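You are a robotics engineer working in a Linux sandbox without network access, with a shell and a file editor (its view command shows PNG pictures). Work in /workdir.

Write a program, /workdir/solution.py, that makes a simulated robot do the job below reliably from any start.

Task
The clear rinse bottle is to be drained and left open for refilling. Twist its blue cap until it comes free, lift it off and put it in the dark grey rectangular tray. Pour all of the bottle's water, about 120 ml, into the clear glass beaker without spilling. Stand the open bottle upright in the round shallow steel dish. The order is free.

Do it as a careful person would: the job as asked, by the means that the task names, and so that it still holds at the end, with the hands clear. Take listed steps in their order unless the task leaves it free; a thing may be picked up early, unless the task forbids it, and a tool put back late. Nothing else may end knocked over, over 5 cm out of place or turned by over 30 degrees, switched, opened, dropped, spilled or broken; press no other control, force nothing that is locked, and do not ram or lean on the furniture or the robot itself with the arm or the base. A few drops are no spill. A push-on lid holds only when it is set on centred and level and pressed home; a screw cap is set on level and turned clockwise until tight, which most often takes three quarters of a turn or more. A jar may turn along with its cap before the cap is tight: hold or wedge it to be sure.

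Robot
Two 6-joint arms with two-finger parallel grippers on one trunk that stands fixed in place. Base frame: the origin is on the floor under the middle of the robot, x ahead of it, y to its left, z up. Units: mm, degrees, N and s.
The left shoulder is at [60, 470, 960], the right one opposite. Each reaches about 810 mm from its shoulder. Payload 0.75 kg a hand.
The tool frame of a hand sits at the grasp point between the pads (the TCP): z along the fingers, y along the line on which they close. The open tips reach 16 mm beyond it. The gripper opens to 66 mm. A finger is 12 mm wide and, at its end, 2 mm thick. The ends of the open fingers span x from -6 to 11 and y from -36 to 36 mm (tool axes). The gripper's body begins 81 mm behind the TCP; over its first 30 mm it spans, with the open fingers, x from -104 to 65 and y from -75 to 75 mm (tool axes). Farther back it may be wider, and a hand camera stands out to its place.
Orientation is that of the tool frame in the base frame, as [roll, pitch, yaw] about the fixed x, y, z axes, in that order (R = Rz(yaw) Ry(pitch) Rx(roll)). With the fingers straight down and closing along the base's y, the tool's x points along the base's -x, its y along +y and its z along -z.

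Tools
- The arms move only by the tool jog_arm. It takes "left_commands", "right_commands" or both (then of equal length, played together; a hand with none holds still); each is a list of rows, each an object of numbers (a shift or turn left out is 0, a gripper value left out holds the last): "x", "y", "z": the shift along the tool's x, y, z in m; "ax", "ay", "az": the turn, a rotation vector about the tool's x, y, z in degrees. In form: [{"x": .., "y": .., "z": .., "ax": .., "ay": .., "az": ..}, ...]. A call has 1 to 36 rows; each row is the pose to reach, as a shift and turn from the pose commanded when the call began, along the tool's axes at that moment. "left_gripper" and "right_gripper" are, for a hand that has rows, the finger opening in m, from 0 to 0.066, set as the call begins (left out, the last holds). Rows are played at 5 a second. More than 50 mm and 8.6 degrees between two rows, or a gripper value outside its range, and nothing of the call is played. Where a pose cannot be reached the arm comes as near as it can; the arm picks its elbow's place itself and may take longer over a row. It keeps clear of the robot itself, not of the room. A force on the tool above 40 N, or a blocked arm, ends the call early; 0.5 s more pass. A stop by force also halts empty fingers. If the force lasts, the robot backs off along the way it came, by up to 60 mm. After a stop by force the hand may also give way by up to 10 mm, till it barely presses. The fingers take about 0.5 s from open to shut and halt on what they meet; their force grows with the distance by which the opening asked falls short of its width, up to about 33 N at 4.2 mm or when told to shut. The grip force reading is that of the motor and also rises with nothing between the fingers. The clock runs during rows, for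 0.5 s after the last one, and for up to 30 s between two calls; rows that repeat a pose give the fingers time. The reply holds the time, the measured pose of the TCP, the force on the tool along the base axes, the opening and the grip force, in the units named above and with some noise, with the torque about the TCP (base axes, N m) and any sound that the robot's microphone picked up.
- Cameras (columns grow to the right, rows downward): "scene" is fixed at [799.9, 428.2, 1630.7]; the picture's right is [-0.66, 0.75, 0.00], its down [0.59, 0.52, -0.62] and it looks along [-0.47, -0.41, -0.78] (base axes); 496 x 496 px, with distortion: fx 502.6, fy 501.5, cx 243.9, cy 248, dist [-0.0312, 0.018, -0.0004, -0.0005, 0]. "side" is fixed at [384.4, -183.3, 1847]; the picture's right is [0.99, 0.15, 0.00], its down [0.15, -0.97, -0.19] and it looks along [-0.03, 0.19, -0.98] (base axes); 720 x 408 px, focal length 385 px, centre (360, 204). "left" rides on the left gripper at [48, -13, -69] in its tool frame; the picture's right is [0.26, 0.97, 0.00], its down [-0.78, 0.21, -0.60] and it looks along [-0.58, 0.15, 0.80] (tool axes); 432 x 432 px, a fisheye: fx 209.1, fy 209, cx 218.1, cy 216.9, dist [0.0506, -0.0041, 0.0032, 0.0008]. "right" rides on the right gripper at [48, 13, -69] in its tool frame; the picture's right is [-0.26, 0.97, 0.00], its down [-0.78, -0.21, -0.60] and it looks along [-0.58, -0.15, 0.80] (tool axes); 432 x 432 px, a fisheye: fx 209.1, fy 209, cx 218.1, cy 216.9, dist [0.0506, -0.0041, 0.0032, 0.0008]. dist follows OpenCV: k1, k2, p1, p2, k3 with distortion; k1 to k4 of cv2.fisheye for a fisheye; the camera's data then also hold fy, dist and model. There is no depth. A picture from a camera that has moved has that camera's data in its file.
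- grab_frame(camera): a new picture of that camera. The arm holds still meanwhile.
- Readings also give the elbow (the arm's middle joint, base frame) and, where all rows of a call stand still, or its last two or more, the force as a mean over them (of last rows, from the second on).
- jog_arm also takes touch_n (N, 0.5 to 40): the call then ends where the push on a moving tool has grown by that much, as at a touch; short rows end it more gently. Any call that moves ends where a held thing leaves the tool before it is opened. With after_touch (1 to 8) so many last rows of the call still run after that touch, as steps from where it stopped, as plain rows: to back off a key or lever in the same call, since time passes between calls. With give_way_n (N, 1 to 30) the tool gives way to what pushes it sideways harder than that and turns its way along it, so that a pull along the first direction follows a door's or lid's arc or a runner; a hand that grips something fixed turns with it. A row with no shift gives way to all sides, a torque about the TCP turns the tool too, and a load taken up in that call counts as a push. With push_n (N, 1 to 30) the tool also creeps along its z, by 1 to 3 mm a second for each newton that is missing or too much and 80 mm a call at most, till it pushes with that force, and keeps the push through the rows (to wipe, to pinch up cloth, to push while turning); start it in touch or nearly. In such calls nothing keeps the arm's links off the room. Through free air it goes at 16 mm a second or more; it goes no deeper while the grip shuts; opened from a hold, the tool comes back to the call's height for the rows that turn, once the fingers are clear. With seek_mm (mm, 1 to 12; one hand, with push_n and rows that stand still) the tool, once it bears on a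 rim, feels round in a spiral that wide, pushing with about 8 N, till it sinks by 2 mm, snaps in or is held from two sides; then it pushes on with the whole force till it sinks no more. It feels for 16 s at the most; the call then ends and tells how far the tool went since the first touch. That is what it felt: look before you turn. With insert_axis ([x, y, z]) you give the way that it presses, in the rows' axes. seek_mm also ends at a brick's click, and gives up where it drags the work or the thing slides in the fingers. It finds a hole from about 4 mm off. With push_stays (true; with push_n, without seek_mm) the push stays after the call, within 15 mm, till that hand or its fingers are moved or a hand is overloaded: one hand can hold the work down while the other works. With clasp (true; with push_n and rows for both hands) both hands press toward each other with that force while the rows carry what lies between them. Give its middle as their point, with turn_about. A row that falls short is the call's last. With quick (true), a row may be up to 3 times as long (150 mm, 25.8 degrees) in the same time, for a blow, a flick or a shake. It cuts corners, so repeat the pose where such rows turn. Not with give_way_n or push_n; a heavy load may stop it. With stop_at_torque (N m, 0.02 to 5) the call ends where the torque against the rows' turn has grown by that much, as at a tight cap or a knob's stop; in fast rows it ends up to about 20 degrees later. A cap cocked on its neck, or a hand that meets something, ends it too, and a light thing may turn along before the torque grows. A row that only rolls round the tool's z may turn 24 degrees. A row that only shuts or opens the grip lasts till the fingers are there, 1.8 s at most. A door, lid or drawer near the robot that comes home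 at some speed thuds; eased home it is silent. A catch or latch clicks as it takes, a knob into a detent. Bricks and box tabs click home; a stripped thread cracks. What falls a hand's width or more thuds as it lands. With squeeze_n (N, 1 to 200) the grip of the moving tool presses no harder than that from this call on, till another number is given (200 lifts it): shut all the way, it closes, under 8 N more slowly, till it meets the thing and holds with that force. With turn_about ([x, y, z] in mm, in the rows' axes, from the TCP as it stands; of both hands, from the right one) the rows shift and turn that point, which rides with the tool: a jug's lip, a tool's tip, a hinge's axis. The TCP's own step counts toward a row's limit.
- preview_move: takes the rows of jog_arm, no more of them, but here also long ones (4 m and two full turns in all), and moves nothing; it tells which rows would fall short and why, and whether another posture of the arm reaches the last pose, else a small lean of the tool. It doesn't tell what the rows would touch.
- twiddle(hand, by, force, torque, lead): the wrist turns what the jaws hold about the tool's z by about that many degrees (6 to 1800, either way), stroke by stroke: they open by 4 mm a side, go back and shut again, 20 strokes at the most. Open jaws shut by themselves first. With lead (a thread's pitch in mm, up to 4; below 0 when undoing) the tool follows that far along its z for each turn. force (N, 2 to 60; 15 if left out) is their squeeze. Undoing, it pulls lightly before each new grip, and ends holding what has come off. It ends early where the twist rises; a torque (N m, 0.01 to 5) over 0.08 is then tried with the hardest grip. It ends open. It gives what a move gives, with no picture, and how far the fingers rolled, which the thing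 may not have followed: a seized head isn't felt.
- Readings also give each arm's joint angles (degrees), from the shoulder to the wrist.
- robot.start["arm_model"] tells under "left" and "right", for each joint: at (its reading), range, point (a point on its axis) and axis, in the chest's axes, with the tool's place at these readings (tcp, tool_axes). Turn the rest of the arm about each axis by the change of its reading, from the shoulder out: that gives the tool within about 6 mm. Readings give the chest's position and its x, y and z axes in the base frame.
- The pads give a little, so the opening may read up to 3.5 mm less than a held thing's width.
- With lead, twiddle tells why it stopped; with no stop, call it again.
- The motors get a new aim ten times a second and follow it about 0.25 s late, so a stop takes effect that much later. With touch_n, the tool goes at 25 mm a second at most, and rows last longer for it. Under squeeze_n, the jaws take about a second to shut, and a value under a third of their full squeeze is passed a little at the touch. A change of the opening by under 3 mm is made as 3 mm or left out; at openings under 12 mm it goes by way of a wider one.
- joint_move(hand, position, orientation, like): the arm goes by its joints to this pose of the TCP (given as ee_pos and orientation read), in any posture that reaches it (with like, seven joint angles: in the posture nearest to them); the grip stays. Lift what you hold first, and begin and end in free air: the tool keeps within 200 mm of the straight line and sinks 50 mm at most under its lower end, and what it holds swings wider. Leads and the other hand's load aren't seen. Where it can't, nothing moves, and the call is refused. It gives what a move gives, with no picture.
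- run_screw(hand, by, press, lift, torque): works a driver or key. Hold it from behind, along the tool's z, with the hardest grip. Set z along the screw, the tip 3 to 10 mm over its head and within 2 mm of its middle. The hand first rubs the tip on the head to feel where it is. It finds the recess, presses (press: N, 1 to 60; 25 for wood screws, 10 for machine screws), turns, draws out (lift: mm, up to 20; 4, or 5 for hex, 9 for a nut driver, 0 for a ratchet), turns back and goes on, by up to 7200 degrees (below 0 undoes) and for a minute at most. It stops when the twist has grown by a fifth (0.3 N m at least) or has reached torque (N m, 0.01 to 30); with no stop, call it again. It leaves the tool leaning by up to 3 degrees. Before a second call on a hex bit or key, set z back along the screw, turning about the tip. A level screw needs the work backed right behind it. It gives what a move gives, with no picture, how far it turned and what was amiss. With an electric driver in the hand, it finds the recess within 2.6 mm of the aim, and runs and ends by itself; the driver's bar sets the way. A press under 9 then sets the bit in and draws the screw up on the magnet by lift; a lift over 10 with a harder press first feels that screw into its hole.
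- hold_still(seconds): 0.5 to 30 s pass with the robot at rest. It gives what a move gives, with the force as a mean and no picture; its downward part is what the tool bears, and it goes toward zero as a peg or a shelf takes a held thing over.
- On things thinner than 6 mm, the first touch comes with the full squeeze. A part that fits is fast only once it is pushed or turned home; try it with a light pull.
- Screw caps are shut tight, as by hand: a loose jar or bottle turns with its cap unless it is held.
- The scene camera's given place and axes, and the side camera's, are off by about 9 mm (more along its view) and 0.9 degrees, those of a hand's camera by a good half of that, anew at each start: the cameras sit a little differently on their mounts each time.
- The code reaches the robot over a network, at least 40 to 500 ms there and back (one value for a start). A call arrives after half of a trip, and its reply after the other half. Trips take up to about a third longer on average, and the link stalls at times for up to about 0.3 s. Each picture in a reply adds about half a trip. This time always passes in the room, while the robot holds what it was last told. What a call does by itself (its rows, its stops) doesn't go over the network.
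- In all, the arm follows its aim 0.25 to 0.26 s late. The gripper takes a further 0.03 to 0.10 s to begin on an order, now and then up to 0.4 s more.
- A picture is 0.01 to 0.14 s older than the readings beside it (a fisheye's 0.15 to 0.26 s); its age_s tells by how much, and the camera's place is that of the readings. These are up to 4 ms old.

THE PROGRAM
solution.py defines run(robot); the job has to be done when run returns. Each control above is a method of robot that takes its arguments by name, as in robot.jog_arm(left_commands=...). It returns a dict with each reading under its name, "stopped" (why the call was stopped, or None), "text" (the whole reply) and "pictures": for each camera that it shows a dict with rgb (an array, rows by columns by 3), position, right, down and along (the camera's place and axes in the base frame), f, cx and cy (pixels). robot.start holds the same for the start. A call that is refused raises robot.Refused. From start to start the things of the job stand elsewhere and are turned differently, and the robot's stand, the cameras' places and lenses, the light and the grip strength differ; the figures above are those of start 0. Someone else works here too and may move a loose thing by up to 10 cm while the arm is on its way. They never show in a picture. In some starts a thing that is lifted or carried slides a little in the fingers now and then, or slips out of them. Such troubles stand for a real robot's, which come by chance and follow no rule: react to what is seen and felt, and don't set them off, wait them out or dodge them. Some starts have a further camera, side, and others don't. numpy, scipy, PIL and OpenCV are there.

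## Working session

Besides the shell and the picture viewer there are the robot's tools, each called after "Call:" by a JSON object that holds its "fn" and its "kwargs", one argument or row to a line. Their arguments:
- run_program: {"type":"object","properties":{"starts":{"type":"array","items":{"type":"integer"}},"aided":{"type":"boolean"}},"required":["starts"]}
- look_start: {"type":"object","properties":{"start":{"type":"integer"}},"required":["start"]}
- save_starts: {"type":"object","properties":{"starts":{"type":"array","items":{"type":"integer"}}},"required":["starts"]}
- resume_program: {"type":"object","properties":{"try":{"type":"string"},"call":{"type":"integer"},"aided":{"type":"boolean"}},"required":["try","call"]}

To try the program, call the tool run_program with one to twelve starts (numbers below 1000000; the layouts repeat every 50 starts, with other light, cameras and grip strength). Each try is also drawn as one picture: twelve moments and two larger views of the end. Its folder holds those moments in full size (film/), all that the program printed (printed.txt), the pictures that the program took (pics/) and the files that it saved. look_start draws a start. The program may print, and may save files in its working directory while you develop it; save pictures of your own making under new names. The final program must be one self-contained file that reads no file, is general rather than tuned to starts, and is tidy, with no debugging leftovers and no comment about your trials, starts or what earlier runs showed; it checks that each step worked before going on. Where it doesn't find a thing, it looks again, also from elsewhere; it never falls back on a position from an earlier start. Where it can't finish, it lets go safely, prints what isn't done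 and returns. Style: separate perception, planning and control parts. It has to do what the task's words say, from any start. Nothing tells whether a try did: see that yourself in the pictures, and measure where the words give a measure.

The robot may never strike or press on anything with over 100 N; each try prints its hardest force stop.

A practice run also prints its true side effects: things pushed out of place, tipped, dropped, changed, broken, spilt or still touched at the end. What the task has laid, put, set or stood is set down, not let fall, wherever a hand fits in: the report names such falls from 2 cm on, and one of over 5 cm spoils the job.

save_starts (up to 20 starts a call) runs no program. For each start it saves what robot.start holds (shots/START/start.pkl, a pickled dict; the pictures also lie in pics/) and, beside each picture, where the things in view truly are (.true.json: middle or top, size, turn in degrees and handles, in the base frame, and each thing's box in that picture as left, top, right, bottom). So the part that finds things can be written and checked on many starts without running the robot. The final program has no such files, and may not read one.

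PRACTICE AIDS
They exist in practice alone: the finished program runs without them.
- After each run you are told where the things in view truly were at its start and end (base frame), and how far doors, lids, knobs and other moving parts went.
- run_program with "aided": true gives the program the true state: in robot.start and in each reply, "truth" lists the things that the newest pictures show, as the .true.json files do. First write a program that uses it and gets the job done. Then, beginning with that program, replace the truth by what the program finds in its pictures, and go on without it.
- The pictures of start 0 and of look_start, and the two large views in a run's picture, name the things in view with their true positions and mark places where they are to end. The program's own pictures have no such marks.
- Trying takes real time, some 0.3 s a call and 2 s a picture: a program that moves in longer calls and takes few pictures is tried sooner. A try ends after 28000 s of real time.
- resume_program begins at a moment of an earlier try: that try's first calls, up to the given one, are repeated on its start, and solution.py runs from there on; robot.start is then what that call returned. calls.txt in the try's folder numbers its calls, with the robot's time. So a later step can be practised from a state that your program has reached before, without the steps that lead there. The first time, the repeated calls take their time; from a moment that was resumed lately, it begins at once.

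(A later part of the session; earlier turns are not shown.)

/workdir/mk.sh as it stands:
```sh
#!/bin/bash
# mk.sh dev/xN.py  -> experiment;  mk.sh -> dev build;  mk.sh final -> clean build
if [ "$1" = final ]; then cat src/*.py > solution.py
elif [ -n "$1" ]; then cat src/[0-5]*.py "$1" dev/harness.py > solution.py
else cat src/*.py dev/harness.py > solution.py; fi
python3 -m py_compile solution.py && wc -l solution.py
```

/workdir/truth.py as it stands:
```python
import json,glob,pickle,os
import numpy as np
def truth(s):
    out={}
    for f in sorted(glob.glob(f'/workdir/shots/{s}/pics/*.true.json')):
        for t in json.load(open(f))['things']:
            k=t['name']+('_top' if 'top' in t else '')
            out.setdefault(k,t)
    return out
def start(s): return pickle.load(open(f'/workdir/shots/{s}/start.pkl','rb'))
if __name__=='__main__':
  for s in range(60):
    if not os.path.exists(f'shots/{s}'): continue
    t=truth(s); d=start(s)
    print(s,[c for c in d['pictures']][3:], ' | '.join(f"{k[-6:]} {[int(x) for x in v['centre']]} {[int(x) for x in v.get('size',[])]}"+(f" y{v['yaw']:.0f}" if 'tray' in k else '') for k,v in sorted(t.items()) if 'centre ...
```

```bash
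cd /workdir; cat src/60_job.py; cat dev/harness.py
```

```text
# --------------------------------------------------------------------------- control: the job

class Job:
    """Does the next open step, checks it, and after any trouble takes stock and tries again."""
    FULL_KG, EMPTY_KG = 0.2, 0.08
    TRIES = 5

    def __init__(self, robot):
        self.link = Link(robot)
        self.left, self.right = Arm(self.link, "left"), Arm(self.link, "right")
        self.scout = Scout(self.left, self.right)
        self.map = self.scout.map
        self.surveyed = self.poured = self.stood = False
        self.cap = "on the bottle"  # then "in the hand", "loose" or "in the tray"
        self.bottle = CAP           # the look of the bottle's top while it stands
        self.hold = None            # how the left hand holds the bottle, if it does
        self.way_back = []          # postures that take the tipped bottle away from the beaker
        self.bottle_home = self.beaker_home = None

    def next_step(self):
        if not self.surveyed:
            return self.survey
        if self.cap == "in the hand":
            return self.stow_cap
        if not self.stood:
            if self.hold is None:
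                return self.take_bottle
            if self.cap == "on the bottle":
                return self.unscrew
            return self.stand_bottle if self.poured else self.pour
        if self.beaker_home is not None:
            return self.return_beaker
        return self.fetch_cap if self.cap == "loose" else None

    def run(self):
        failures = {}
        while step := self.next_step():
            try:
                step()
            except Trouble as trouble:
                print(f"{step.__name__}: {trouble}")
                failures[step] = failures.get(step, 0) + 1
                self.attempt(self.recover)
                if failures[step] == self.TRIES:
                    return self.give_up()
        print("Done: the cap is in the tray, the water in the beaker and the open bottle in the dish.")

    def attempt(self, action):
        for _ in range(3):
            try:
                return action()
            except Trouble as trouble:
                print(f"{action.__name__}: {trouble}")

    def recover(self):
        """Take stock of what the hands hold, and bring both out into free air."""
        left, right = self.left, self.right
        self.link.call("hold_still", seconds=1)
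        if self.cap == "in the hand" and right.width < 20:
            self.cap, right.held_cap = "loose", None
        if self.hold and left.width < 50:
            self.hold, self.way_back, left.load = None, [], 0.0
        self.tip_back()
        if self.cap != "in the hand":
            right.grip(30 if right.width < 20 else Arm.OPEN)
        right.rise(max(1040, right.pose[0][2] + 60) if right.pose[0][2] < 1080 else 0)
        right.park()
        if self.cap != "in the hand":
            right.grip(Arm.OPEN)
        if self.hold:
            self.carry_aside()
        else:
            left.grip(Arm.OPEN)
            left.rise(1040)
            left.park()

    def give_up(self):
        """Set down what the hands hold, and tell what is not done."""
        if self.cap == "in the hand":
            self.attempt(self.drop_off_cap)
        if self.hold:
            self.attempt(self.put_bottle_back)
        steps = {"put the cap in the tray": self.cap == "in the tray", "pour the water into the beaker": self.poured,
                 "stand the open bottle in the dish": self.stood, "put the beaker back": self.beaker_home is None}
        print("Not done:", "; ".join(step for step, done in steps.items() if not done))

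    def survey(self):
        self.scout.survey()
        self.surveyed = True

    def obstacles(self, *shapes):
        return [(self.map[shape], shape.radius + 3) for shape in shapes if shape in self.map]

    # ---- the bottle

    def take_bottle(self):
        """Come down round the bottle with level fingers, looking at it all the way, and lift it."""
        left, top = self.left, self.bottle
        place = self.scout.find(left, top, 220, (BEAKER,), veer=20)
        heading = best_heading(left, place, self.obstacles(BEAKER, *[DISH] * (top is not MOUTH_IN_DISH)))
        left.swing(*side_pose(place, heading, 90, top.z + 135))
        for back, up in ((90, 80), (45, 50), (-10, 40)):
            left.settle(*side_pose(self.map[top], heading, back, top.z + up))
            seen = self.map.observe(left.look(), top)
            if gap(self.map[top], place) > 25 or (top is CAP and back > 0 and not seen):
                raise Trouble("the bottle is not where it was")
        place = self.map[top]
        foot = at_height(place, TABLE_Z + DISH_FLOOR * (top is MOUTH_IN_DISH))
        p, R = grasp_pose(foot, heading)
        left.settle(at_height(p, top.z + 5), R, step=12)
        left.glide(p, R, step=6)
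        if not 55 < left.grip(0) < 65.5:
            raise Trouble("the bottle is not between the fingers")
        p, R = left.pose
        self.hold = Hold((p, R), foot - R[:, 1] * ((foot - p) @ R[:, 1]) + UP * BOTTLE_HEIGHT)
        self.bottle_home = self.bottle_home or (foot, heading)
        left.load = self.EMPTY_KG if self.poured else self.FULL_KG
        self.map.forget(top)
        left.glide(p + UP * (CARRY_Z - foot[2]), step=12)
        self.check_hold()

    def check_hold(self):
        if self.left.width < 50:
            raise Trouble("the bottle has slipped out of the hand")

    def carry_aside(self):
        """Hold the bottle upright, out of the other hand's way."""
        left = self.left
        left.rise(left.pose[0][2] + CARRY_Z - self.hold.lowest(left.pose))
        left.draw_in()
        p = left.pose[0]
        left.follow([left.posture(*self.hold.upright(at_height(p, WAIT_PLACE[2]), left.heading_to(p)))])
        left.glide(*self.hold.upright(WAIT_PLACE, left.heading_to(WAIT_PLACE)))

    def set_bottle_down(self, foot, heading):
        left = self.left
        left.glide(*self.hold.upright(at_height(foot, CARRY_Z), heading))
        left.lower(*self.hold.upright(foot, heading), start=40)
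        left.grip(Arm.OPEN)
        self.hold, left.load = None, 0.0
        left.glide(left.pose[0] + UP * 80, step=8)
        left.rise(1040)

    def put_bottle_back(self):
        self.set_bottle_down(*self.bottle_home)

    def stand_bottle(self):
        left = self.left
        dish = self.map[DISH]
        heading = best_heading(left, dish, self.obstacles(BEAKER))
        left.glide(*self.hold.upright(at_height(dish, CARRY_Z), heading))
        self.link.call("grab_frame", camera="scene")
        self.check_hold()
        self.set_bottle_down(at_height(dish + 4 * level(heading), TABLE_Z + DISH_FLOOR), heading)
        self.bottle = MOUTH_IN_DISH
        seen = self.scout.gaze(left, at_height(dish, DISH.z + 40), 270, (MOUTH_IN_DISH, DISH))
        if MOUTH_IN_DISH not in seen or gap(self.map[MOUTH_IN_DISH], self.map[DISH]) > 35:
            self.bottle = MOUTH
            raise Trouble("the bottle is not seen standing in the dish")
        self.stood = True

    # ---- the cap

    def unscrew(self):
        """Hold the bottle out to the right hand, which twists the cap stroke by stroke till it lifts freely."""
        left, right = self.left, self.right
        left.settle(*self.hold.upright(TWIST_PLACE, left.heading_to(TWIST_PLACE)), step=20, within=4)
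        mouth, axis = self.hold.placed(left.pose)
        expected = cap = mouth - CAP_BELOW_MOUTH * axis
        p, R = twisting_pose(left, cap, axis, 80)
        right.swing(p - 30 * level(right.heading_to(cap)), R)
        for _ in range(2):
            seen = Sighting(CAP, right.look(), cap, swing_onto(UP, axis), (16, 10, 6, 3, 2))
            log("cap in hand", seen.place, "moved", seen.place - cap, seen.quality, seen.shown, seen.axes[:, 2] * 57)
            if seen.quality < 0.7:
                raise Trouble("the cap is not seen on the held bottle")
            cap = seen.place
            right.settle(*twisting_pose(left, cap, axis, 45))
        if np.linalg.norm(cap - expected) > 14:
            self.hold = Hold(left.pose, cap + CAP_BELOW_MOUTH * axis, axis)
        on_bottle = Hold(left.pose, cap, axis)
        right.settle(*twisting_pose(left, cap, axis, 9), step=8)
        for stroke in range(16):
            p, R = twisting_pose(left, *on_bottle.placed(left.pose), 9 + min(5.0, 0.8 * stroke))
            right.glide(p, R @ turn(UP, 35), spin=7.5)
            if not 35 < right.grip(0) < 52:
                raise Trouble("the cap is not between the fingers")
            right.follow([right.joints - HAND_ROLL * 70 * right.model.sign[6]], 25, 7.5, learn=False)
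            if stroke >= FIRST_TEST and self.cap_lifts():
                self.cap, self.bottle, right.held_cap = "in the hand", MOUTH, np.array([2.0, 0.0, 11.0])
                right.glide(right.pose[0] + UP * 35, step=10)
                return right.glide(right.pose[0] - 80 * level(right.heading_to(right.pose[0]) + 20))
            right.grip(58)
        raise Trouble("the cap does not come free")

    def cap_lifts(self):
        """Pull the cap up a little: it is free if it follows and the bottle does not."""
        left, right = self.left, self.right
        before = right.pose[0], left.pose[0]
        right.glide(before[0] + UP * 12, step=3, learn=False)
        parted = (right.pose[0] - before[0] - left.pose[0] + before[1])[2]
        log("cap_lifts", right.pose[0] - before[0], left.pose[0] - before[1], right.width)
        if parted > 5.5 and right.width > 35:
            return True
        right.glide(before[0], step=3, learn=False)
        return False

    def set_cap_down(self, spot, R):
        """Set the held cap down on a spot, let go, and see that it stays behind."""
        right = self.right
        right.lower(spot + UP * CAP.height / 2 - R @ right.held_cap, R)
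        p, R = right.pose
        rest = p + R @ right.held_cap
        self.cap, right.held_cap = "loose", None
        for twist in (25, -25, 25):
            right.grip(Arm.OPEN)
            right.glide(p + UP * 16, step=5, learn=False)
            cap = Sighting(CAP, right.look(), rest, np.eye(3), (16, 10, 6, 3, 2))
            log("cap let go", cap.place - rest, cap.quality)
            if cap.place[2] - rest[2] < 8:
                break
            right.glide(p - UP * 3, R, step=5, learn=False)
            right.glide(p - UP * 3, R @ turn(UP, twist), learn=False)
        self.map.expect(LOOSE_CAP, rest)
        right.rise(960)

    def stow_cap(self):
        right = self.right
        if TRAY not in self.map:
            self.scout.find(right, TRAY, 300)
        if self.hold and gap(self.left.pose[0], self.map[TRAY]) < 190:
            self.carry_aside()
        for z in (980, 885, 885):
            tray = self.map[TRAY]
            R = overhead_axes(right, at_height(tray, 890))
            if R is None:
                raise Trouble("the tray is out of reach")
            right.glide(at_height(tray, z), R)
            if not self.map.observe(right.look(), TRAY):
                self.map.forget(TRAY)
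                raise Trouble("the tray is not where it was")
            if z < 900 and gap(tray, self.map[TRAY]) < 15:
                break
        if right.width < 20:
            raise Trouble("the cap has slipped out of the hand")
        self.set_cap_down(at_height(self.map[TRAY], TABLE_Z + TRAY_FLOOR), R)
        seen = self.scout.gaze(right, self.map[TRAY], 260, (TRAY, LOOSE_CAP))
        if LOOSE_CAP not in seen or not lies_in_tray(self.map[LOOSE_CAP], self.map[TRAY], self.map.axes[TRAY]):
            raise Trouble("the cap is not seen in the tray")
        self.cap = "in the tray"
        right.park()

    def fetch_cap(self):
        """Pick up a cap that has been dropped. One that fell into the tray is lifted and set down properly, too."""
        right = self.right
        self.left.park()
        cap = self.scout.find(right, LOOSE_CAP, 220)
        R = overhead_axes(right, cap)
        if R is None:
            raise Trouble("the cap is out of reach")
        right.glide(cap + UP * 100, R)
        self.map.observe(right.look(), LOOSE_CAP)
        right.settle(self.map[LOOSE_CAP] + UP * 50, R)
        self.map.observe(right.look(), LOOSE_CAP)
        right.glide(self.map[LOOSE_CAP] - R @ [2, 0, 9], R, step=6)
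        if not 20 < right.grip(0) < 52:
            raise Trouble("the cap is not between the fingers")
        self.cap, right.held_cap = "in the hand", np.array([2.0, 0.0, 9.0])
        self.map.forget(LOOSE_CAP)
        right.rise(960)

    def drop_off_cap(self):
        """Lay the cap down beside the place where the bottle stood, or else where the tray was."""
        raise Trouble("not written")

    # ---- the water

    def move_beaker(self, target):
        """Pinch the beaker's wall and carry it to a place, just clear of the bench."""
        right = self.right
        beaker = self.scout.find(right, BEAKER, 220)
        R = overhead_axes(right, beaker, target)
        if R is None:
            raise Trouble("the beaker is out of reach")
        pinch = R[:, 1] * BEAKER.radius * np.sign(R[1, 1]) * -1 - UP * 5
        right.glide(beaker + pinch + UP * 85, R)
        self.map.observe(right.look(), BEAKER)
        if gap(self.map[BEAKER], beaker) > 15:
            raise Trouble("the beaker is not where it was")
        beaker = self.map[BEAKER]
        right.grip(32)
        right.settle(beaker + pinch + UP * 35, R)
        right.glide(beaker + pinch, R, step=6)
        right.grip(0)
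        right.load = self.FULL_KG
        right.glide(beaker + pinch + UP * 14, R, step=4)
        right.glide(target + pinch + UP * 14, R, step=8)
        right.lower(target + pinch, R)
        right.grip(32)
        right.load = 0.0
        right.rise(BEAKER.z + 85)
        right.grip(Arm.OPEN)
        self.map.expect(BEAKER, target)
        if gap(self.scout.find(right, BEAKER, 220), target) > 20:
            raise Trouble("the beaker did not come along")

    def return_beaker(self):
        if gap(self.map[BEAKER], self.beaker_home) > 25:
            self.left.park()
            self.move_beaker(self.beaker_home)
        self.beaker_home = None
        self.right.park()

    def aim_of_pour(self):
        """Where the left arm must take the beaker to be, from one picture of the rim and the bottle's mouth."""
        before, view = self.map[BEAKER], self.right.look()
        rim = self.map.observe(view, BEAKER).get(BEAKER)
        if rim is None or gap(before, self.map[BEAKER]) > 12:
            raise Trouble("the beaker is not where it was")
        mouth, axis = self.hold.placed(self.left.pose)
        seen = Sighting(MOUTH, view, mouth, swing_onto(UP, axis))
        ray = unit(mouth - view.origin)
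        off = seen.place - mouth - 0.5 * ray * ((seen.place - mouth) @ ray)
        log("pour: rim", rim.place - self.map[BEAKER], rim.quality, "mouth", seen.place - mouth, seen.quality, "face", angle_between(-ray, axis))
        ray = unit(rim.place - view.origin)
        beaker = rim.place + 0.5 * ray * ((self.map[BEAKER] - rim.place) @ ray)
        return beaker - off * (seen.quality > 0.75)

    def pour(self):
        """Tip the bottle slowly about its lip, low over the beaker, till no more water comes."""
        left, right = self.left, self.right
        if BEAKER not in self.map:
            self.scout.find(right, BEAKER, 220)
        beaker = self.map[BEAKER]
        plan = pouring_postures(left, self.hold, beaker)
        if plan is None:
            self.beaker_home = beaker if self.beaker_home is None else self.beaker_home
            self.carry_aside()
            self.move_beaker(pouring_place(left, self.hold, beaker))
            return right.park()
        high, postures = plan
        self.way_back = [high]
        left.follow([high], 20, 4)
        if BEAKER not in self.scout.gaze(right, beaker, 270, (BEAKER,), steepest=55):
            self.map.forget(BEAKER)
        if BEAKER not in self.map or gap(beaker, self.map[BEAKER]) > 12:
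            raise Trouble("the beaker is not where it was")
        for first, last in ((0, 3), (2, 4)):
            left.follow(postures[first:last], 10, 3)
            self.way_back = [high] + postures[:last]
            postures = (pouring_postures(left, self.hold, self.aim_of_pour()) or plan)[1]
            self.check_hold()
        self.way_back = [high] + postures
        left.follow(postures[3:5], 6, 2)
        left.follow(postures[5:9], 6, 1.0)
        right.look()
        left.follow(postures[9:], 6, 1.2)
        for _ in range(4):
            self.link.call("hold_still", seconds=3)
            mouth, axis = self.hold.placed(left.pose)
            if not stream_shows(right.look(), mouth - LIP_RADIUS * unit(UP - axis * axis[2]), unit(np.cross(UP, axis))):
                break
        self.check_hold()
        if angle_between(axis, UP) < ROLLS[-1] - 10:
            raise Trouble("the bottle was not tipped far enough")
        self.poured, left.load = True, self.EMPTY_KG
        self.tip_back()
        right.park()
        self.carry_aside()

    def tip_back(self):
        """Roll the bottle back from over the beaker and lift it clear."""
        left = self.left
        if len(self.way_back) > 1:
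            high, *postures = self.way_back
            reached = int(np.argmin([np.abs(q - left.joints).sum() for q in postures]))
            left.follow(postures[reached::-1][:max(1, reached - 3)], 20, 5)
            left.follow([left.joints + SHOULDER * (high[1] - left.joints[1]) - ELBOW * 0.8], 15, learn=False)
            left.follow([np.r_[left.joints[:4], high[4:]]], 20, 5)
        self.way_back = []


def run(robot):
    Job(robot).run()


# ---- DEV HARNESS
import pickle, builtins, traceback
np.set_printoptions(precision=1, suppress=True, linewidth=220)
LOG = open("log.txt", "w")
def log(*a): builtins.print(*a, file=LOG, flush=True)
def print(*a): log("PRINT", COUNT[0], *a); builtins.print(" ".join(map(str, a))[:90])
TRUTH, SHOTS, MOVES, CALLS, COUNT, JOB, LAST = {}, [], [], [], [0], [], {}
FIRST_TEST = 6
TN = {'capped bottle': 'cap', 'bottle in the dish': 'lab bottle', 'loose cap': 'cap', 'open bottle': 'lab bottle', 'beaker': 'lab beaker', 'dish': 'steel parts dish', 'tray': 'cap tray'}
def _note(r):
    for t in r.get("truth", []) or []:
        if "centre" in t and (t["name"] in TN.values()): TRUTH[t["name"]] = t
def _watch():
    if not JOB: return
    job = JOB[0]
    for n, t in TRUTH.items():
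        c, where = np.array(t["centre"], float), "table"
        for arm, name, lo, hi in ((job.left, "lab bottle", 30, 64.5), (job.right, "cap", 35, 52), (job.left, "cap", 30, 64.5)):
            p, R = arm.pose
            if n == name and lo < arm.width < hi and np.linalg.norm(c - p) < 75 and where == "table": c, where = (c - p) @ R, arm.name
        if n == "cap" and where == "left": LAST.pop(n, None); continue
        if n in LAST and LAST[n][0] == where and np.linalg.norm(c - LAST[n][1]) < (2.5 if where == "table" else 4.5): continue
        if n in LAST and (LAST[n][0] == where or n != "cap"): log("  TRUTH", COUNT[0], n, LAST[n][0], LAST[n][1], "->", where, c, "tilt", t["tilt"], "w", job.left.width, job.right.width)
        LAST[n] = (where, c)
_call = Link.call
def _logged(self, name, **kw):
    try: r = _call(self, name, **kw)
    except Exception as e:
        log("REFUSED", name, e); raise
    COUNT[0] += 1; _note(r); s = ""
    for h in ("left", "right"):
        if (kw.get("hand") == h or h + "_commands" in kw) and h + "_ee_pos" in r:
            s += f" {h[0]} n{len(kw.get(h + '_commands', []))} p{r[h+'_ee_pos']} q{r[h+'_joint angles']} F{r[h+'_contact_force']} w{r[h+'_width']} g{r[h+'_finger_force']}".replace(", ", " ")
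    extra = [l for l in r["text"].split("\n") if not l.startswith(("left_", "right_", "chest", "time_s", "left joints", "right joints", "taken", "stops so far"))]
    read = {k: v for k, v in self.readings.items() if k.startswith(("left_", "right_"))}
    if name == "grab_frame":
        SHOTS.append(dict(cam=kw["camera"], pic=r["pictures"][kw["camera"]], n=COUNT[0], read=read, truth=dict(TRUTH), step=STEP[0])); extra = []
    CALLS.append(dict(n=COUNT[0], name=name, read=read, truth=dict(TRUTH), step=STEP[0]))
    log("#", COUNT[0], name, kw.get("camera", ""), r.get("time_s", ""), s, ("NOTE " + str(extra)) if extra else "")
    _watch()
    return r
Link.call = _logged
_send = Arm.send
def _sent(self, aims, **kw):
    before, aim0 = self.reading, self.aim
    r = _send(self, aims, **kw); MOVES.append(dict(load=self.load, arm=self.name, before=before, aim0=aim0, aims=np.array(aims), after=self.reading, stop=r, w=self.width)); return r
Arm.send = _sent
_follow = Arm.trace
def _followed(self, postures, *a, **kw):
    r = _follow(self, postures, *a, **kw); p, R = self.model.forward(postures[-1]); log("     miss", self.pose[0] - p, to_rotvec(self.pose[1] @ R.T), "at", self.pose[0]); return r
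Arm.trace = _followed
_fold = Arm.fold
def _folded(self, goal, stair, *a): log("  FOLD", COUNT[0], self.name, round(self.bend), stair, goal - self.joints); return _fold(self, goal, stair, *a)
Arm.fold = _folded
_look = Arm.look
def _looked(self):
    v = _look(self); SHOTS[-1].update(origin=v.origin, axes=v.axes, errors=self.eye.errors.copy(), mount=self.eye.mount); return v
Arm.look = _looked
_add = Map.add
def _added(self, s):
    sur = self.surprise(s); n = len(self.places); _add(self, s); t = TRUTH.get(TN[s.shape.name])
    log("  seen", COUNT[0], s.shape.name, s.place, f"q{s.quality:.2f} shown{s.shown:.2f} sur {sur[0]:.1f} {sur[1]:.1f}", "NEW" if len(self.places) > n else "", "->", self[s.shape], "err", "" if t is None else self[s.shape][:2] - t["centre"][:2])
Map.add = _added
STEP = [""]
if "Job" in globals():
    def _wrap(name):
        f = getattr(Job, name)
        def g(self, *a, **kw):
            JOB[:] = [self]; STEP[0] = name; log("STEP", name, COUNT[0], self.link.readings["time_s"]); return f(self, *a, **kw)
        g.__name__ = name; setattr(Job, name, g)
    for _n in ("survey", "take_bottle", "unscrew", "stow_cap", "pour", "stand_bottle", "recover", "move_beaker", "return_beaker", "fetch_cap", "give_up"):
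        if hasattr(Job, _n): _wrap(_n)
_run = run
def run(robot):
    _note(robot.start)
    try: _run(robot)
    except Exception: log('CRASH', traceback.format_exc().replace('\n', ' | ')[-500:]); builtins.print(traceback.format_exc()[-160:])
    finally:
        if all(n in TRUTH for n in TN.values()):
            c = {n: np.array(TRUTH[n]["centre"], float) for n in TRUTH}
            log("END", COUNT[0], "cap-tray", c["cap"] - c["cap tray"], "bottle-dish", c["lab bottle"] - c["steel parts dish"], "tilt", TRUTH["lab bottle"]["tilt"])
        pickle.dump(dict(start={k: v for k, v in robot.start.items() if k != "pictures"}, shots=SHOTS, moves=MOVES, calls=CALLS), open("shots.pkl", "wb"))
def _lip():
    job = JOB[0]; h = job.hold
    if h is None or "lab bottle" not in TRUTH: return
    m, a = h.placed(job.left.pose); tm = np.array(TRUTH["lab bottle"]["centre"]) + 68 * a
    if angle_between(a, UP) < 45: return
    lip = tm - 18 * unit(UP - a * a[2]) - at_height(TRUTH["lab beaker"]["centre"], 875); d = unit(at_height(a, 0))
    log("  LIP", COUNT[0], "tilt", round(angle_between(a, UP)), TRUTH["lab bottle"]["tilt"], "fwd/side/up", np.array([lip @ d, lip @ np.cross(UP, d), lip[2]]), "mouth err", m - tm)
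_look2 = Arm.look
def _looked2(self):
    v = _look2(self)
    if STEP[0] == "pour": _lip()
    return v
Arm.look = _looked2
```

```bash
cd /workdir; ./mk.sh; python3 mock.py 8 23 6 7 10 11 12 13
```

```text
1540 solution.py
```

Call:
{"fn": "run_program", "kwargs": {
  "starts": [8,23,6,7,10,11],
  "aided": true
}}

```text
start 8: the program ran to its end; ended at 499 s after 277 calls; force stops 52, the hardest at 40 N; side effects: water jug tipped; spilled 49 ml or g; water jug is still touched; something was spilt; picture: runs/017_start8/film.png
truly, at the start (base frame, mm): lab bottle middle [505.0, 18.0, 848.0], turned 37.0 degrees; cap middle [505.0, 18.0, 909.0], turned 37.0 degrees; cap tray top [471.0, -419.0, 784.0], turned 66.0 degrees; lab beaker middle [471.0, -213.0, 827.0], turned -109.0 degrees; nut dish top [403.0, 192.0, 794.0], turned -166.0 degrees; steel parts dish middle [403.0, 192.0, 801.0], turned -166.0 degrees; cap tray middle [471.0, -419.0, 792.0], turned 66.0 degrees
truly, at the end (base frame, mm): lab bottle middle [495.0, -70.0, 873.0], turned 18.0 degrees; cap middle [475.0, -420.0, 797.0], turned -4.0 degrees; cap tray top [471.0, -419.0, 784.0], turned 66.0 degrees; lab beaker middle [450.0, -169.0, 827.0], turned -99.0 degrees; nut dish top [403.0, 192.0, 794.0], turned -166.0 degrees; index card middle [660.0, -80.0, 781.0], turned -87.0 degrees; nut driver middle [630.0, -300.0, 795.0], turned -82.0 degrees; right bench drawer middle [479.0, -300.0, 673.0], slid to 0.0 (shut 0.0, open 340.0); cap tray middle [471.0, -419.0, 792.0], turned 66.0 degrees; rubber stamp middle [830.0, -140.0, 819.0], turned -90.0 degrees; steel parts dish middle [403.0, 192.0, 801.0], turned -166.0 degrees; torch middle [760.0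, -300.0, 802.0], turned -96.0 degrees; felt wiping block middle [640.0, 190.0, 789.0], turned -80.0 degrees; marking paint tin middle [830.0, 70.0, 796.0], turned -90.0 degrees; ink pad middle [940.0, -130.0, 788.0], turned 0.0 degrees; suspension bush middle [650.0, 310.0, 800.0], turned -90.0 degrees
truly, parts that move: right bench drawer slides from 0 (shut) to 340 (open) mm: 0 at the start, 0 to 0 on the way, 0 at the end; left bench drawer slides from 0 (shut) to 340 (open) mm: 0 at the start, 0 to 0 on the way, 0 at the end; scan button slides from 0 (shut) to 3 (open) mm: -0 at the start, -0 to -0 on the way, -0 at the end
 stopped in row 3 (left hand): the force on the tool passed its limi
recover: the left arm was stopped in row 5 (left hand): the force on the tool passed its l
recover: the left arm was stopped in row 3 (left hand): the force on the tool passed its l
recover: the left arm was stopped in row 4 (left hand): the force on the tool passed its l
stand_bottle: the left arm was stopped in row 3 (left hand): the force on the tool passed 
recover: the left arm was stopped in row 3 (left hand): the force on the tool passed its l
recover: the left arm was stopped in row 4 (left hand): the force on the tool passed its l
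recover: the left arm was stopped in row 5 (left hand): the force on the tool passed its l
stand_bottle: the left arm was stopped in row 3 (left hand): the force on the tool passed 
recover: the left arm was stopped in row 5 (left hand): the force on the tool passed its l
recover: the left arm was stopped in row 3 (left hand): the force on the tool passed its l
recover: the left arm was stopped in row 4 (left hand): the force on the tool passed its l
stand_bottle: the left arm was stopped in row 3 (left hand): the force on the tool passed 
recover: the left arm was stopped in row 4 (left hand): the force on the tool passed its l
recover: the left arm was stopped in row 3 (left hand): the force on the tool passed its l
recover: the left arm was stopped in row 4 (left hand): the force on the tool passed its l
stand_bottle: the left arm was stopped in row 3 (left hand): the force on the tool passed 
recover: the left arm was stopped in row 5 (left hand): the force on the tool passed its l
recover: the left arm was stopped in row 5 (left hand): the force on the tool passed its l
recover: the left arm was stopped in row 5 (left hand): the force on the tool passed its l
stand_bottle: the left arm was stopped in row 3 (left hand): the force on the tool passed 
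recover: the left arm was stopped in row 6 (left hand): the force on the tool passed its l
recover: the left arm was stopped in row 4 (left hand): the force on the tool passed its l
recover: the left arm was stopped in row 3 (left hand): the force on the tool passed its l
put_bottle_back: the left arm was stopped in row 5 (left hand): the force on the tool pass
put_bottle_back: the left arm was stopped in row 5 (left hand): the force on the tool pass
put_bottle_back: the left arm was stopped in row 6 (left hand): the force on the tool pass
Not done: stand the open bottle in the dish; put the beaker back

start 23: the program ran to its end; ended at 553 s after 264 calls; force stops 51, the hardest at 40 N; side effects: water jug tipped; water jug is still touched; picture: runs/017_start23/film.png
truly, at the start (base frame, mm): lab bottle middle [484.0, 0.0, 848.0], turned -16.0 degrees; cap middle [484.0, 0.0, 909.0], turned -16.0 degrees; cap tray top [416.0, -456.0, 784.0], turned -38.0 degrees; lab beaker middle [479.0, -165.0, 827.0], turned 5.0 degrees; nut dish top [457.0, 210.0, 794.0], turned -179.0 degrees; steel parts dish middle [457.0, 210.0, 801.0], turned -179.0 degrees; cap tray middle [416.0, -456.0, 792.0], turned -38.0 degrees
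truly, at the end (base frame, mm): lab bottle middle [514.0, -80.0, 873.0], turned -19.0 degrees; cap middle [419.0, -456.0, 797.0], turned -54.0 degrees; cap tray top [416.0, -456.0, 784.0], turned -38.0 degrees; lab beaker middle [463.0, -168.0, 827.0], turned 19.0 degrees; nut dish top [457.0, 210.0, 794.0], turned -179.0 degrees; index card middle [660.0, -80.0, 781.0], turned -87.0 degrees; nut driver middle [630.0, -300.0, 795.0], turned -82.0 degrees; right bench drawer middle [479.0, -300.0, 673.0], slid to 0.0 (shut 0.0, open 340.0); rubber stamp middle [830.0, -140.0, 819.0], turned -90.0 degrees; torch middle [760.0, -300.0, 802.0], turned -96.0 degrees; felt wiping block middle [640.0, 190.0, 789.0], turned -80.0 degrees; steel parts dish middle [457.0, 210.0, 801.0], turned -179.0 degrees; cap tray middle [416.0, -456.0, 792.0], turned -38.0 degrees; marking paint tin middle [830.0, 70.0, 796.0], turned -90.0 degrees; ink pad middle [940.0, -130.0, 788.0], turned 0.0 degrees; paint dauber middle [930.0, 60.0, 825.0], turned -90.0 degrees
truly, parts that move: right bench drawer slides from 0 (shut) to 340 (open) mm: 0 at the start, 0 to 0 on the way, 0 at the end; left bench drawer slides from 0 (shut) to 340 (open) mm: 0 at the start, 0 to 0 on the way, 0 at the end; scan button slides from 0 (shut) to 3 (open) mm: -0 at the start, -0 to -0 on the way, -0 at the end
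 stopped in row 8 (left hand): the force on the tool passed its limi
recover: the left arm was stopped in row 4 (left hand): the force on the tool passed its l
recover: the left arm was stopped in row 3 (left hand): the force on the tool passed its l
recover: the left arm was stopped in row 4 (left hand): the force on the tool passed its l
stand_bottle: the left arm was stopped in row 3 (left hand): the force on the tool passed 
recover: the left arm was stopped in row 4 (left hand): the force on the tool passed its l
recover: the left arm was stopped in row 4 (left hand): the force on the tool passed its l
recover: the left arm was stopped in row 4 (left hand): the force on the tool passed its l
stand_bottle: the left arm was stopped in row 3 (left hand): the force on the tool passed 
recover: the left arm was stopped in row 3 (left hand): the force on the tool passed its l
recover: the left arm was stopped in row 3 (left hand): the force on the tool passed its l
recover: the left arm was stopped in row 3 (left hand): the force on the tool passed its l
stand_bottle: the left arm was stopped in row 3 (left hand): the force on the tool passed 
recover: the left arm was stopped in row 3 (left hand): the force on the tool passed its l
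recover: the left arm was stopped in row 5 (left hand): the force on the tool passed its l
recover: the left arm was stopped in row 3 (left hand): the force on the tool passed its l
stand_bottle: the left arm was stopped in row 6 (left hand): the force on the tool passed 
recover: the left arm was stopped in row 3 (left hand): the force on the tool passed its l
recover: the left arm was stopped in row 3 (left hand): the force on the tool passed its l
recover: the left arm was stopped in row 4 (left hand): the force on the tool passed its l
stand_bottle: the left arm was stopped in row 4 (left hand): the force on the tool passed 
recover: the left arm was stopped in row 6 (left hand): the force on the tool passed its l
recover: the left arm was stopped in row 5 (left hand): the force on the tool passed its l
recover: the left arm was stopped in row 3 (left hand): the force on the tool passed its l
put_bottle_back: the left arm was stopped in row 4 (left hand): the force on the tool pass
put_bottle_back: the left arm was stopped in row 4 (left hand): the force on the tool pass
put_bottle_back: the left arm was stopped in row 6 (left hand): the force on the tool pass
Not done: stand the open bottle in the dish; put the beaker back

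start 6: the program ran to its end; ended at 283 s after 125 calls; force stops 0; side effects: none; picture: runs/017_start6/film.png
truly, at the start (base frame, mm): lab bottle middle [482.0, 15.0, 848.0], turned 168.0 degrees; cap middle [482.0, 15.0, 909.0], turned 168.0 degrees; cap tray top [388.0, -373.0, 784.0], turned -139.0 degrees; lab beaker middle [448.0, -103.0, 827.0], turned 67.0 degrees; nut dish top [361.0, 244.0, 794.0], turned 117.0 degrees; steel parts dish middle [361.0, 244.0, 801.0], turned 117.0 degrees; cap tray middle [388.0, -373.0, 792.0], turned -139.0 degrees; nut driver middle [580.0, -250.0, 795.0], turned -82.0 degrees
truly, at the end (base frame, mm): lab bottle middle [350.0, 243.0, 862.0], turned 157.0 degrees; cap middle [389.0, -374.0, 797.0], turned 146.0 degrees; cap tray top [388.0, -373.0, 784.0], turned -139.0 degrees; lab beaker middle [448.0, -103.0, 827.0], turned 67.0 degrees; nut dish top [361.0, 244.0, 794.0], turned 117.0 degrees; steel parts dish middle [361.0, 244.0, 801.0], turned 117.0 degrees; cap tray middle [388.0, -373.0, 792.0], turned -139.0 degrees; felt wiping block middle [590.0, 240.0, 789.0], turned -80.0 degrees; nut driver middle [580.0, -250.0, 795.0], turned -82.0 degrees; suspension bush middle [600.0, 360.0, 800.0], turned -90.0 degrees; suspension bush middle [600.0, 425.0, 800.0], turned -90.0 degrees; left bench drawer middle [429.0, 350.0, 673.0], slid to 0.0 (shut 0.0, open 340.0); scan button middle [610.0, -545.0, 819.0], slid to -0.0 (shut 0.0, open 3.0); barcode scanner middle [610.0, -520.0, 798.0], turned -90.0 degrees; suspension bush middle [600.0, 490.0, 800.0], turned -90.0 degrees; torch middle [710.0, -250.0, 802.0], turned -96.0 degrees
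truly, parts that move: scan button slides from 0 (shut) to 3 (open) mm: -0 at the start, -0 to -0 on the way, -0 at the end; right bench drawer slides from 0 (shut) to 340 (open) mm: 0 at the start, 0 to 0 on the way, 0 at the end; left bench drawer slides from 0 (shut) to 340 (open) mm: 0 at the start, 0 to 0 on the way, 0 at the end; parts scale tare button slides from 0 (shut) to 2 (open) mm: -0 at the start, -0 to -0 on the way, -0 at the end
Done: the cap is in the tray, the water in the beaker and the open bottle in the dish.

start 7: the program ran to its end; ended at 345 s after 123 calls; force stops 0; side effects: spilled 66 ml or g; something was spilt; picture: runs/017_start7/film.png
truly, at the start (base frame, mm): lab bottle middle [500.0, 105.0, 848.0], turned -46.0 degrees; cap middle [500.0, 105.0, 909.0], turned -46.0 degrees; cap tray top [416.0, -256.0, 784.0], turned 96.0 degrees; lab beaker middle [334.0, -55.0, 827.0], turned -27.0 degrees; nut dish top [409.0, 295.0, 794.0], turned 58.0 degrees; cap tray middle [416.0, -256.0, 792.0], turned 96.0 degrees; emergency stop button middle [664.0, 875.0, 1060.0], slid to 0.0 (shut 0.0, open 8.0); reset button middle [682.0, 860.0, 1150.0], slid to -0.0 (shut 0.0, open 4.0); call switch middle [679.0, 930.0, 975.0], turned to 0.0 degrees (shut 0.0, open 90.0); recall button middle [682.0, 930.0, 1150.0], slid to -0.0 (shut 0.0, open 4.0); nut driver middle [580.0, -250.0, 795.0], turned -82.0 degrees; index card middle [610.0, -30.0, 781.0], turned -87.0 degrees
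truly, at the end (base frame, mm): lab bottle middle [432.0, 299.0, 862.0], turned -35.0 degrees; cap middle [417.0, -254.0, 797.0], turned -62.0 degrees; cap tray top [416.0, -256.0, 784.0], turned 96.0 degrees; lab beaker middle [334.0, -59.0, 827.0], turned -34.0 degrees; nut dish top [409.0, 295.0, 794.0], turned 58.0 degrees; steel parts dish middle [409.0, 295.0, 801.0], turned 58.0 degrees; cap tray middle [416.0, -256.0, 792.0], turned 96.0 degrees; suspension bush middle [600.0, 360.0, 800.0], turned -90.0 degrees; felt wiping block middle [590.0, 240.0, 789.0], turned -80.0 degrees; suspension bush middle [600.0, 425.0, 800.0], turned -90.0 degrees; nut driver middle [580.0, -250.0, 795.0], turned -82.0 degrees; suspension bush middle [600.0, 490.0, 800.0], turned -90.0 degrees; left bench drawer middle [429.0, 350.0, 673.0], slid to 0.0 (shut 0.0, open 340.0); scan button middle [610.0, -545.0, 819.0], slid to -0.0 (shut 0.0, open 3.0); barcode scanner middle [610.0, -520.0, 798.0], turned -90.0 degrees; torch middle [710.0, -250.0, 802.0], turned -96.0 degrees
truly, parts that move: emergency stop button slides from 0 (shut) to 8 (open) mm: 0 at the start, 0 to 0 on the way, 0 at the end; reset button slides from 0 (shut) to 4 (open) mm: -0 at the start, -0 to -0 on the way, -0 at the end; call switch turns from 0 (shut) to 90 (open) degrees: 0 at the start, 0 to 0 on the way, 0 at the end; recall button slides from 0 (shut) to 4 (open) mm: -0 at the start, -0 to -0 on the way, -0 at the end; scan button slides from 0 (shut) to 3 (open) mm: -0 at the start, -0 to -0 on the way, -0 at the end; right bench drawer slides from 0 (shut) to 340 (open) mm: 0 at the start, 0 to 0 on the way, 0 at the end; left bench drawer slides from 0 (shut) to 340 (open) mm: 0 at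 the start, 0 to 0 on the way, 0 at the end; parts scale tare button slides from 0 (shut) to 2 (open) mm: -0 at the start, -0 to -0 on the way, -0 at the end
Done: the cap is in the tray, the water in the beaker and the open bottle in the dish.

start 10: the program ran to its end; ended at 338 s after 128 calls; force stops 0; side effects: none; picture: runs/017_start10/film.png
truly, at the start (base frame, mm): lab bottle middle [413.0, 32.0, 848.0], turned -138.0 degrees; cap middle [413.0, 32.0, 909.0], turned -138.0 degrees; cap tray top [485.0, -351.0, 784.0], turned -89.0 degrees; lab beaker middle [420.0, -172.0, 827.0], turned -70.0 degrees; nut dish top [405.0, 231.0, 794.0], turned 165.0 degrees; steel parts dish middle [405.0, 231.0, 801.0], turned 165.0 degrees; cap tray middle [485.0, -351.0, 792.0], turned -89.0 degrees
truly, at the end (base frame, mm): lab bottle middle [408.0, 225.0, 862.0], turned -123.0 degrees; cap middle [487.0, -353.0, 797.0], turned -160.0 degrees; cap tray top [485.0, -351.0, 784.0], turned -89.0 degrees; lab beaker middle [420.0, -172.0, 827.0], turned -70.0 degrees; nut dish top [405.0, 231.0, 794.0], turned 165.0 degrees; steel parts dish middle [405.0, 231.0, 801.0], turned 165.0 degrees; cap tray middle [485.0, -351.0, 792.0], turned -89.0 degrees; felt wiping block middle [640.0, 240.0, 789.0], turned -80.0 degrees; suspension bush middle [650.0, 360.0, 800.0], turned -90.0 degrees; nut driver middle [630.0, -250.0, 795.0], turned -82.0 degrees; suspension bush middle [650.0, 425.0, 800.0], turned -90.0 degrees; left bench drawer middle [479.0, 350.0, 673.0], slid to 0.0 (shut 0.0, open 340.0); scan button middle [660.0, -545.0, 819.0], slid to -0.0 (shut 0.0, open 3.0); right bench drawer middle [479.0, -250.0, 673.0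], slid to 0.0 (shut 0.0, open 340.0); suspension bush middle [650.0, 490.0, 800.0], turned -90.0 degrees
truly, parts that move: right bench drawer slides from 0 (shut) to 340 (open) mm: 0 at the start, 0 to 0 on the way, 0 at the end; left bench drawer slides from 0 (shut) to 340 (open) mm: 0 at the start, 0 to 0 on the way, 0 at the end; scan button slides from 0 (shut) to 3 (open) mm: -0 at the start, -0 to -0 on the way, -0 at the end; parts scale tare button slides from 0 (shut) to 2 (open) mm: -0 at the start, -0 to -0 on the way, -0 at the end
Done: the cap is in the tray, the water in the beaker and the open bottle in the dish.

start 11: the program ran to its end; ended at 139 s after 89 calls; force stops 0; side effects: none; picture: runs/017_start11/film.png
truly, at the start (base frame, mm): lab bottle middle [316.0, 31.0, 848.0], turned -51.0 degrees; cap middle [316.0, 31.0, 909.0], turned -51.0 degrees; cap tray top [309.0, -367.0, 784.0], turned 123.0 degrees; lab beaker middle [395.0, -169.0, 827.0], turned -67.0 degrees; nut dish top [356.0, 246.0, 794.0], turned -94.0 degrees; steel parts dish middle [356.0, 246.0, 801.0], turned -94.0 degrees; cap tray middle [309.0, -367.0, 792.0], turned 123.0 degrees; felt wiping block middle [540.0, 190.0, 789.0], turned -80.0 degrees; index card middle [560.0, -80.0, 781.0], turned -87.0 degrees; nut driver middle [530.0, -300.0, 795.0], turned -82.0 degrees
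truly, at the end (base frame, mm): lab bottle middle [316.0, 31.0, 848.0], turned -51.0 degrees; cap middle [316.0, 31.0, 909.0], turned -51.0 degrees; cap tray top [309.0, -367.0, 784.0], turned 123.0 degrees; lab beaker middle [395.0, -169.0, 827.0], turned -67.0 degrees; nut dish top [356.0, 246.0, 794.0], turned -94.0 degrees; steel parts dish middle [356.0, 246.0, 801.0], turned -94.0 degrees; nut driver middle [530.0, -300.0, 795.0], turned -82.0 degrees; cap tray middle [309.0, -367.0, 792.0], turned 123.0 degrees; suspension bush middle [550.0, 310.0, 800.0], turned -90.0 degrees; suspension bush middle [550.0, 375.0, 800.0], turned -90.0 degrees; felt wiping block middle [540.0, 190.0, 789.0], turned -80.0 degrees; suspension bush middle [550.0, 440.0, 800.0], turned -90.0 degrees; torch middle [660.0, -300.0, 802.0], turned -96.0 degrees; scan button middle [560.0, -595.0, 819.0], slid to -0.0 (shut 0.0, open 3.0); parts scale tare button middle [694.0, 305.0, 799.0], slid to -0.0 (shut 0.0, open 2.0); index card middle [560.0, -80.0, 781.0], turned -87.0 degrees
truly, parts that move: scan button slides from 0 (shut) to 3 (open) mm: -0 at the start, -0 to -0 on the way, -0 at the end; right bench drawer slides from 0 (shut) to 340 (open) mm: 0 at the start, 0 to 0 on the way, 0 at the end; parts scale tare button slides from 0 (shut) to 2 (open) mm: -0 at the start, -0 to -0 on the way, -0 at the end; left bench drawer slides from 0 (shut) to 340 (open) mm: 0 at the start, 0 to 0 on the way, 0 at the end; press lever turns from 0 (shut) to 110 (open) degrees: -0 at the start, -0 to -0 on the way, -0 at the end
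take_bottle: the bottle is not where it was
take_bottle: the bottle is not where it was
take_bottle: the bottle is not where it was
take_bottle: the bottle is not where it was
take_bottle: the bottle is not where it was
Not done: put the cap in the tray; pour the water into the beaker; stand the open bottle i
```

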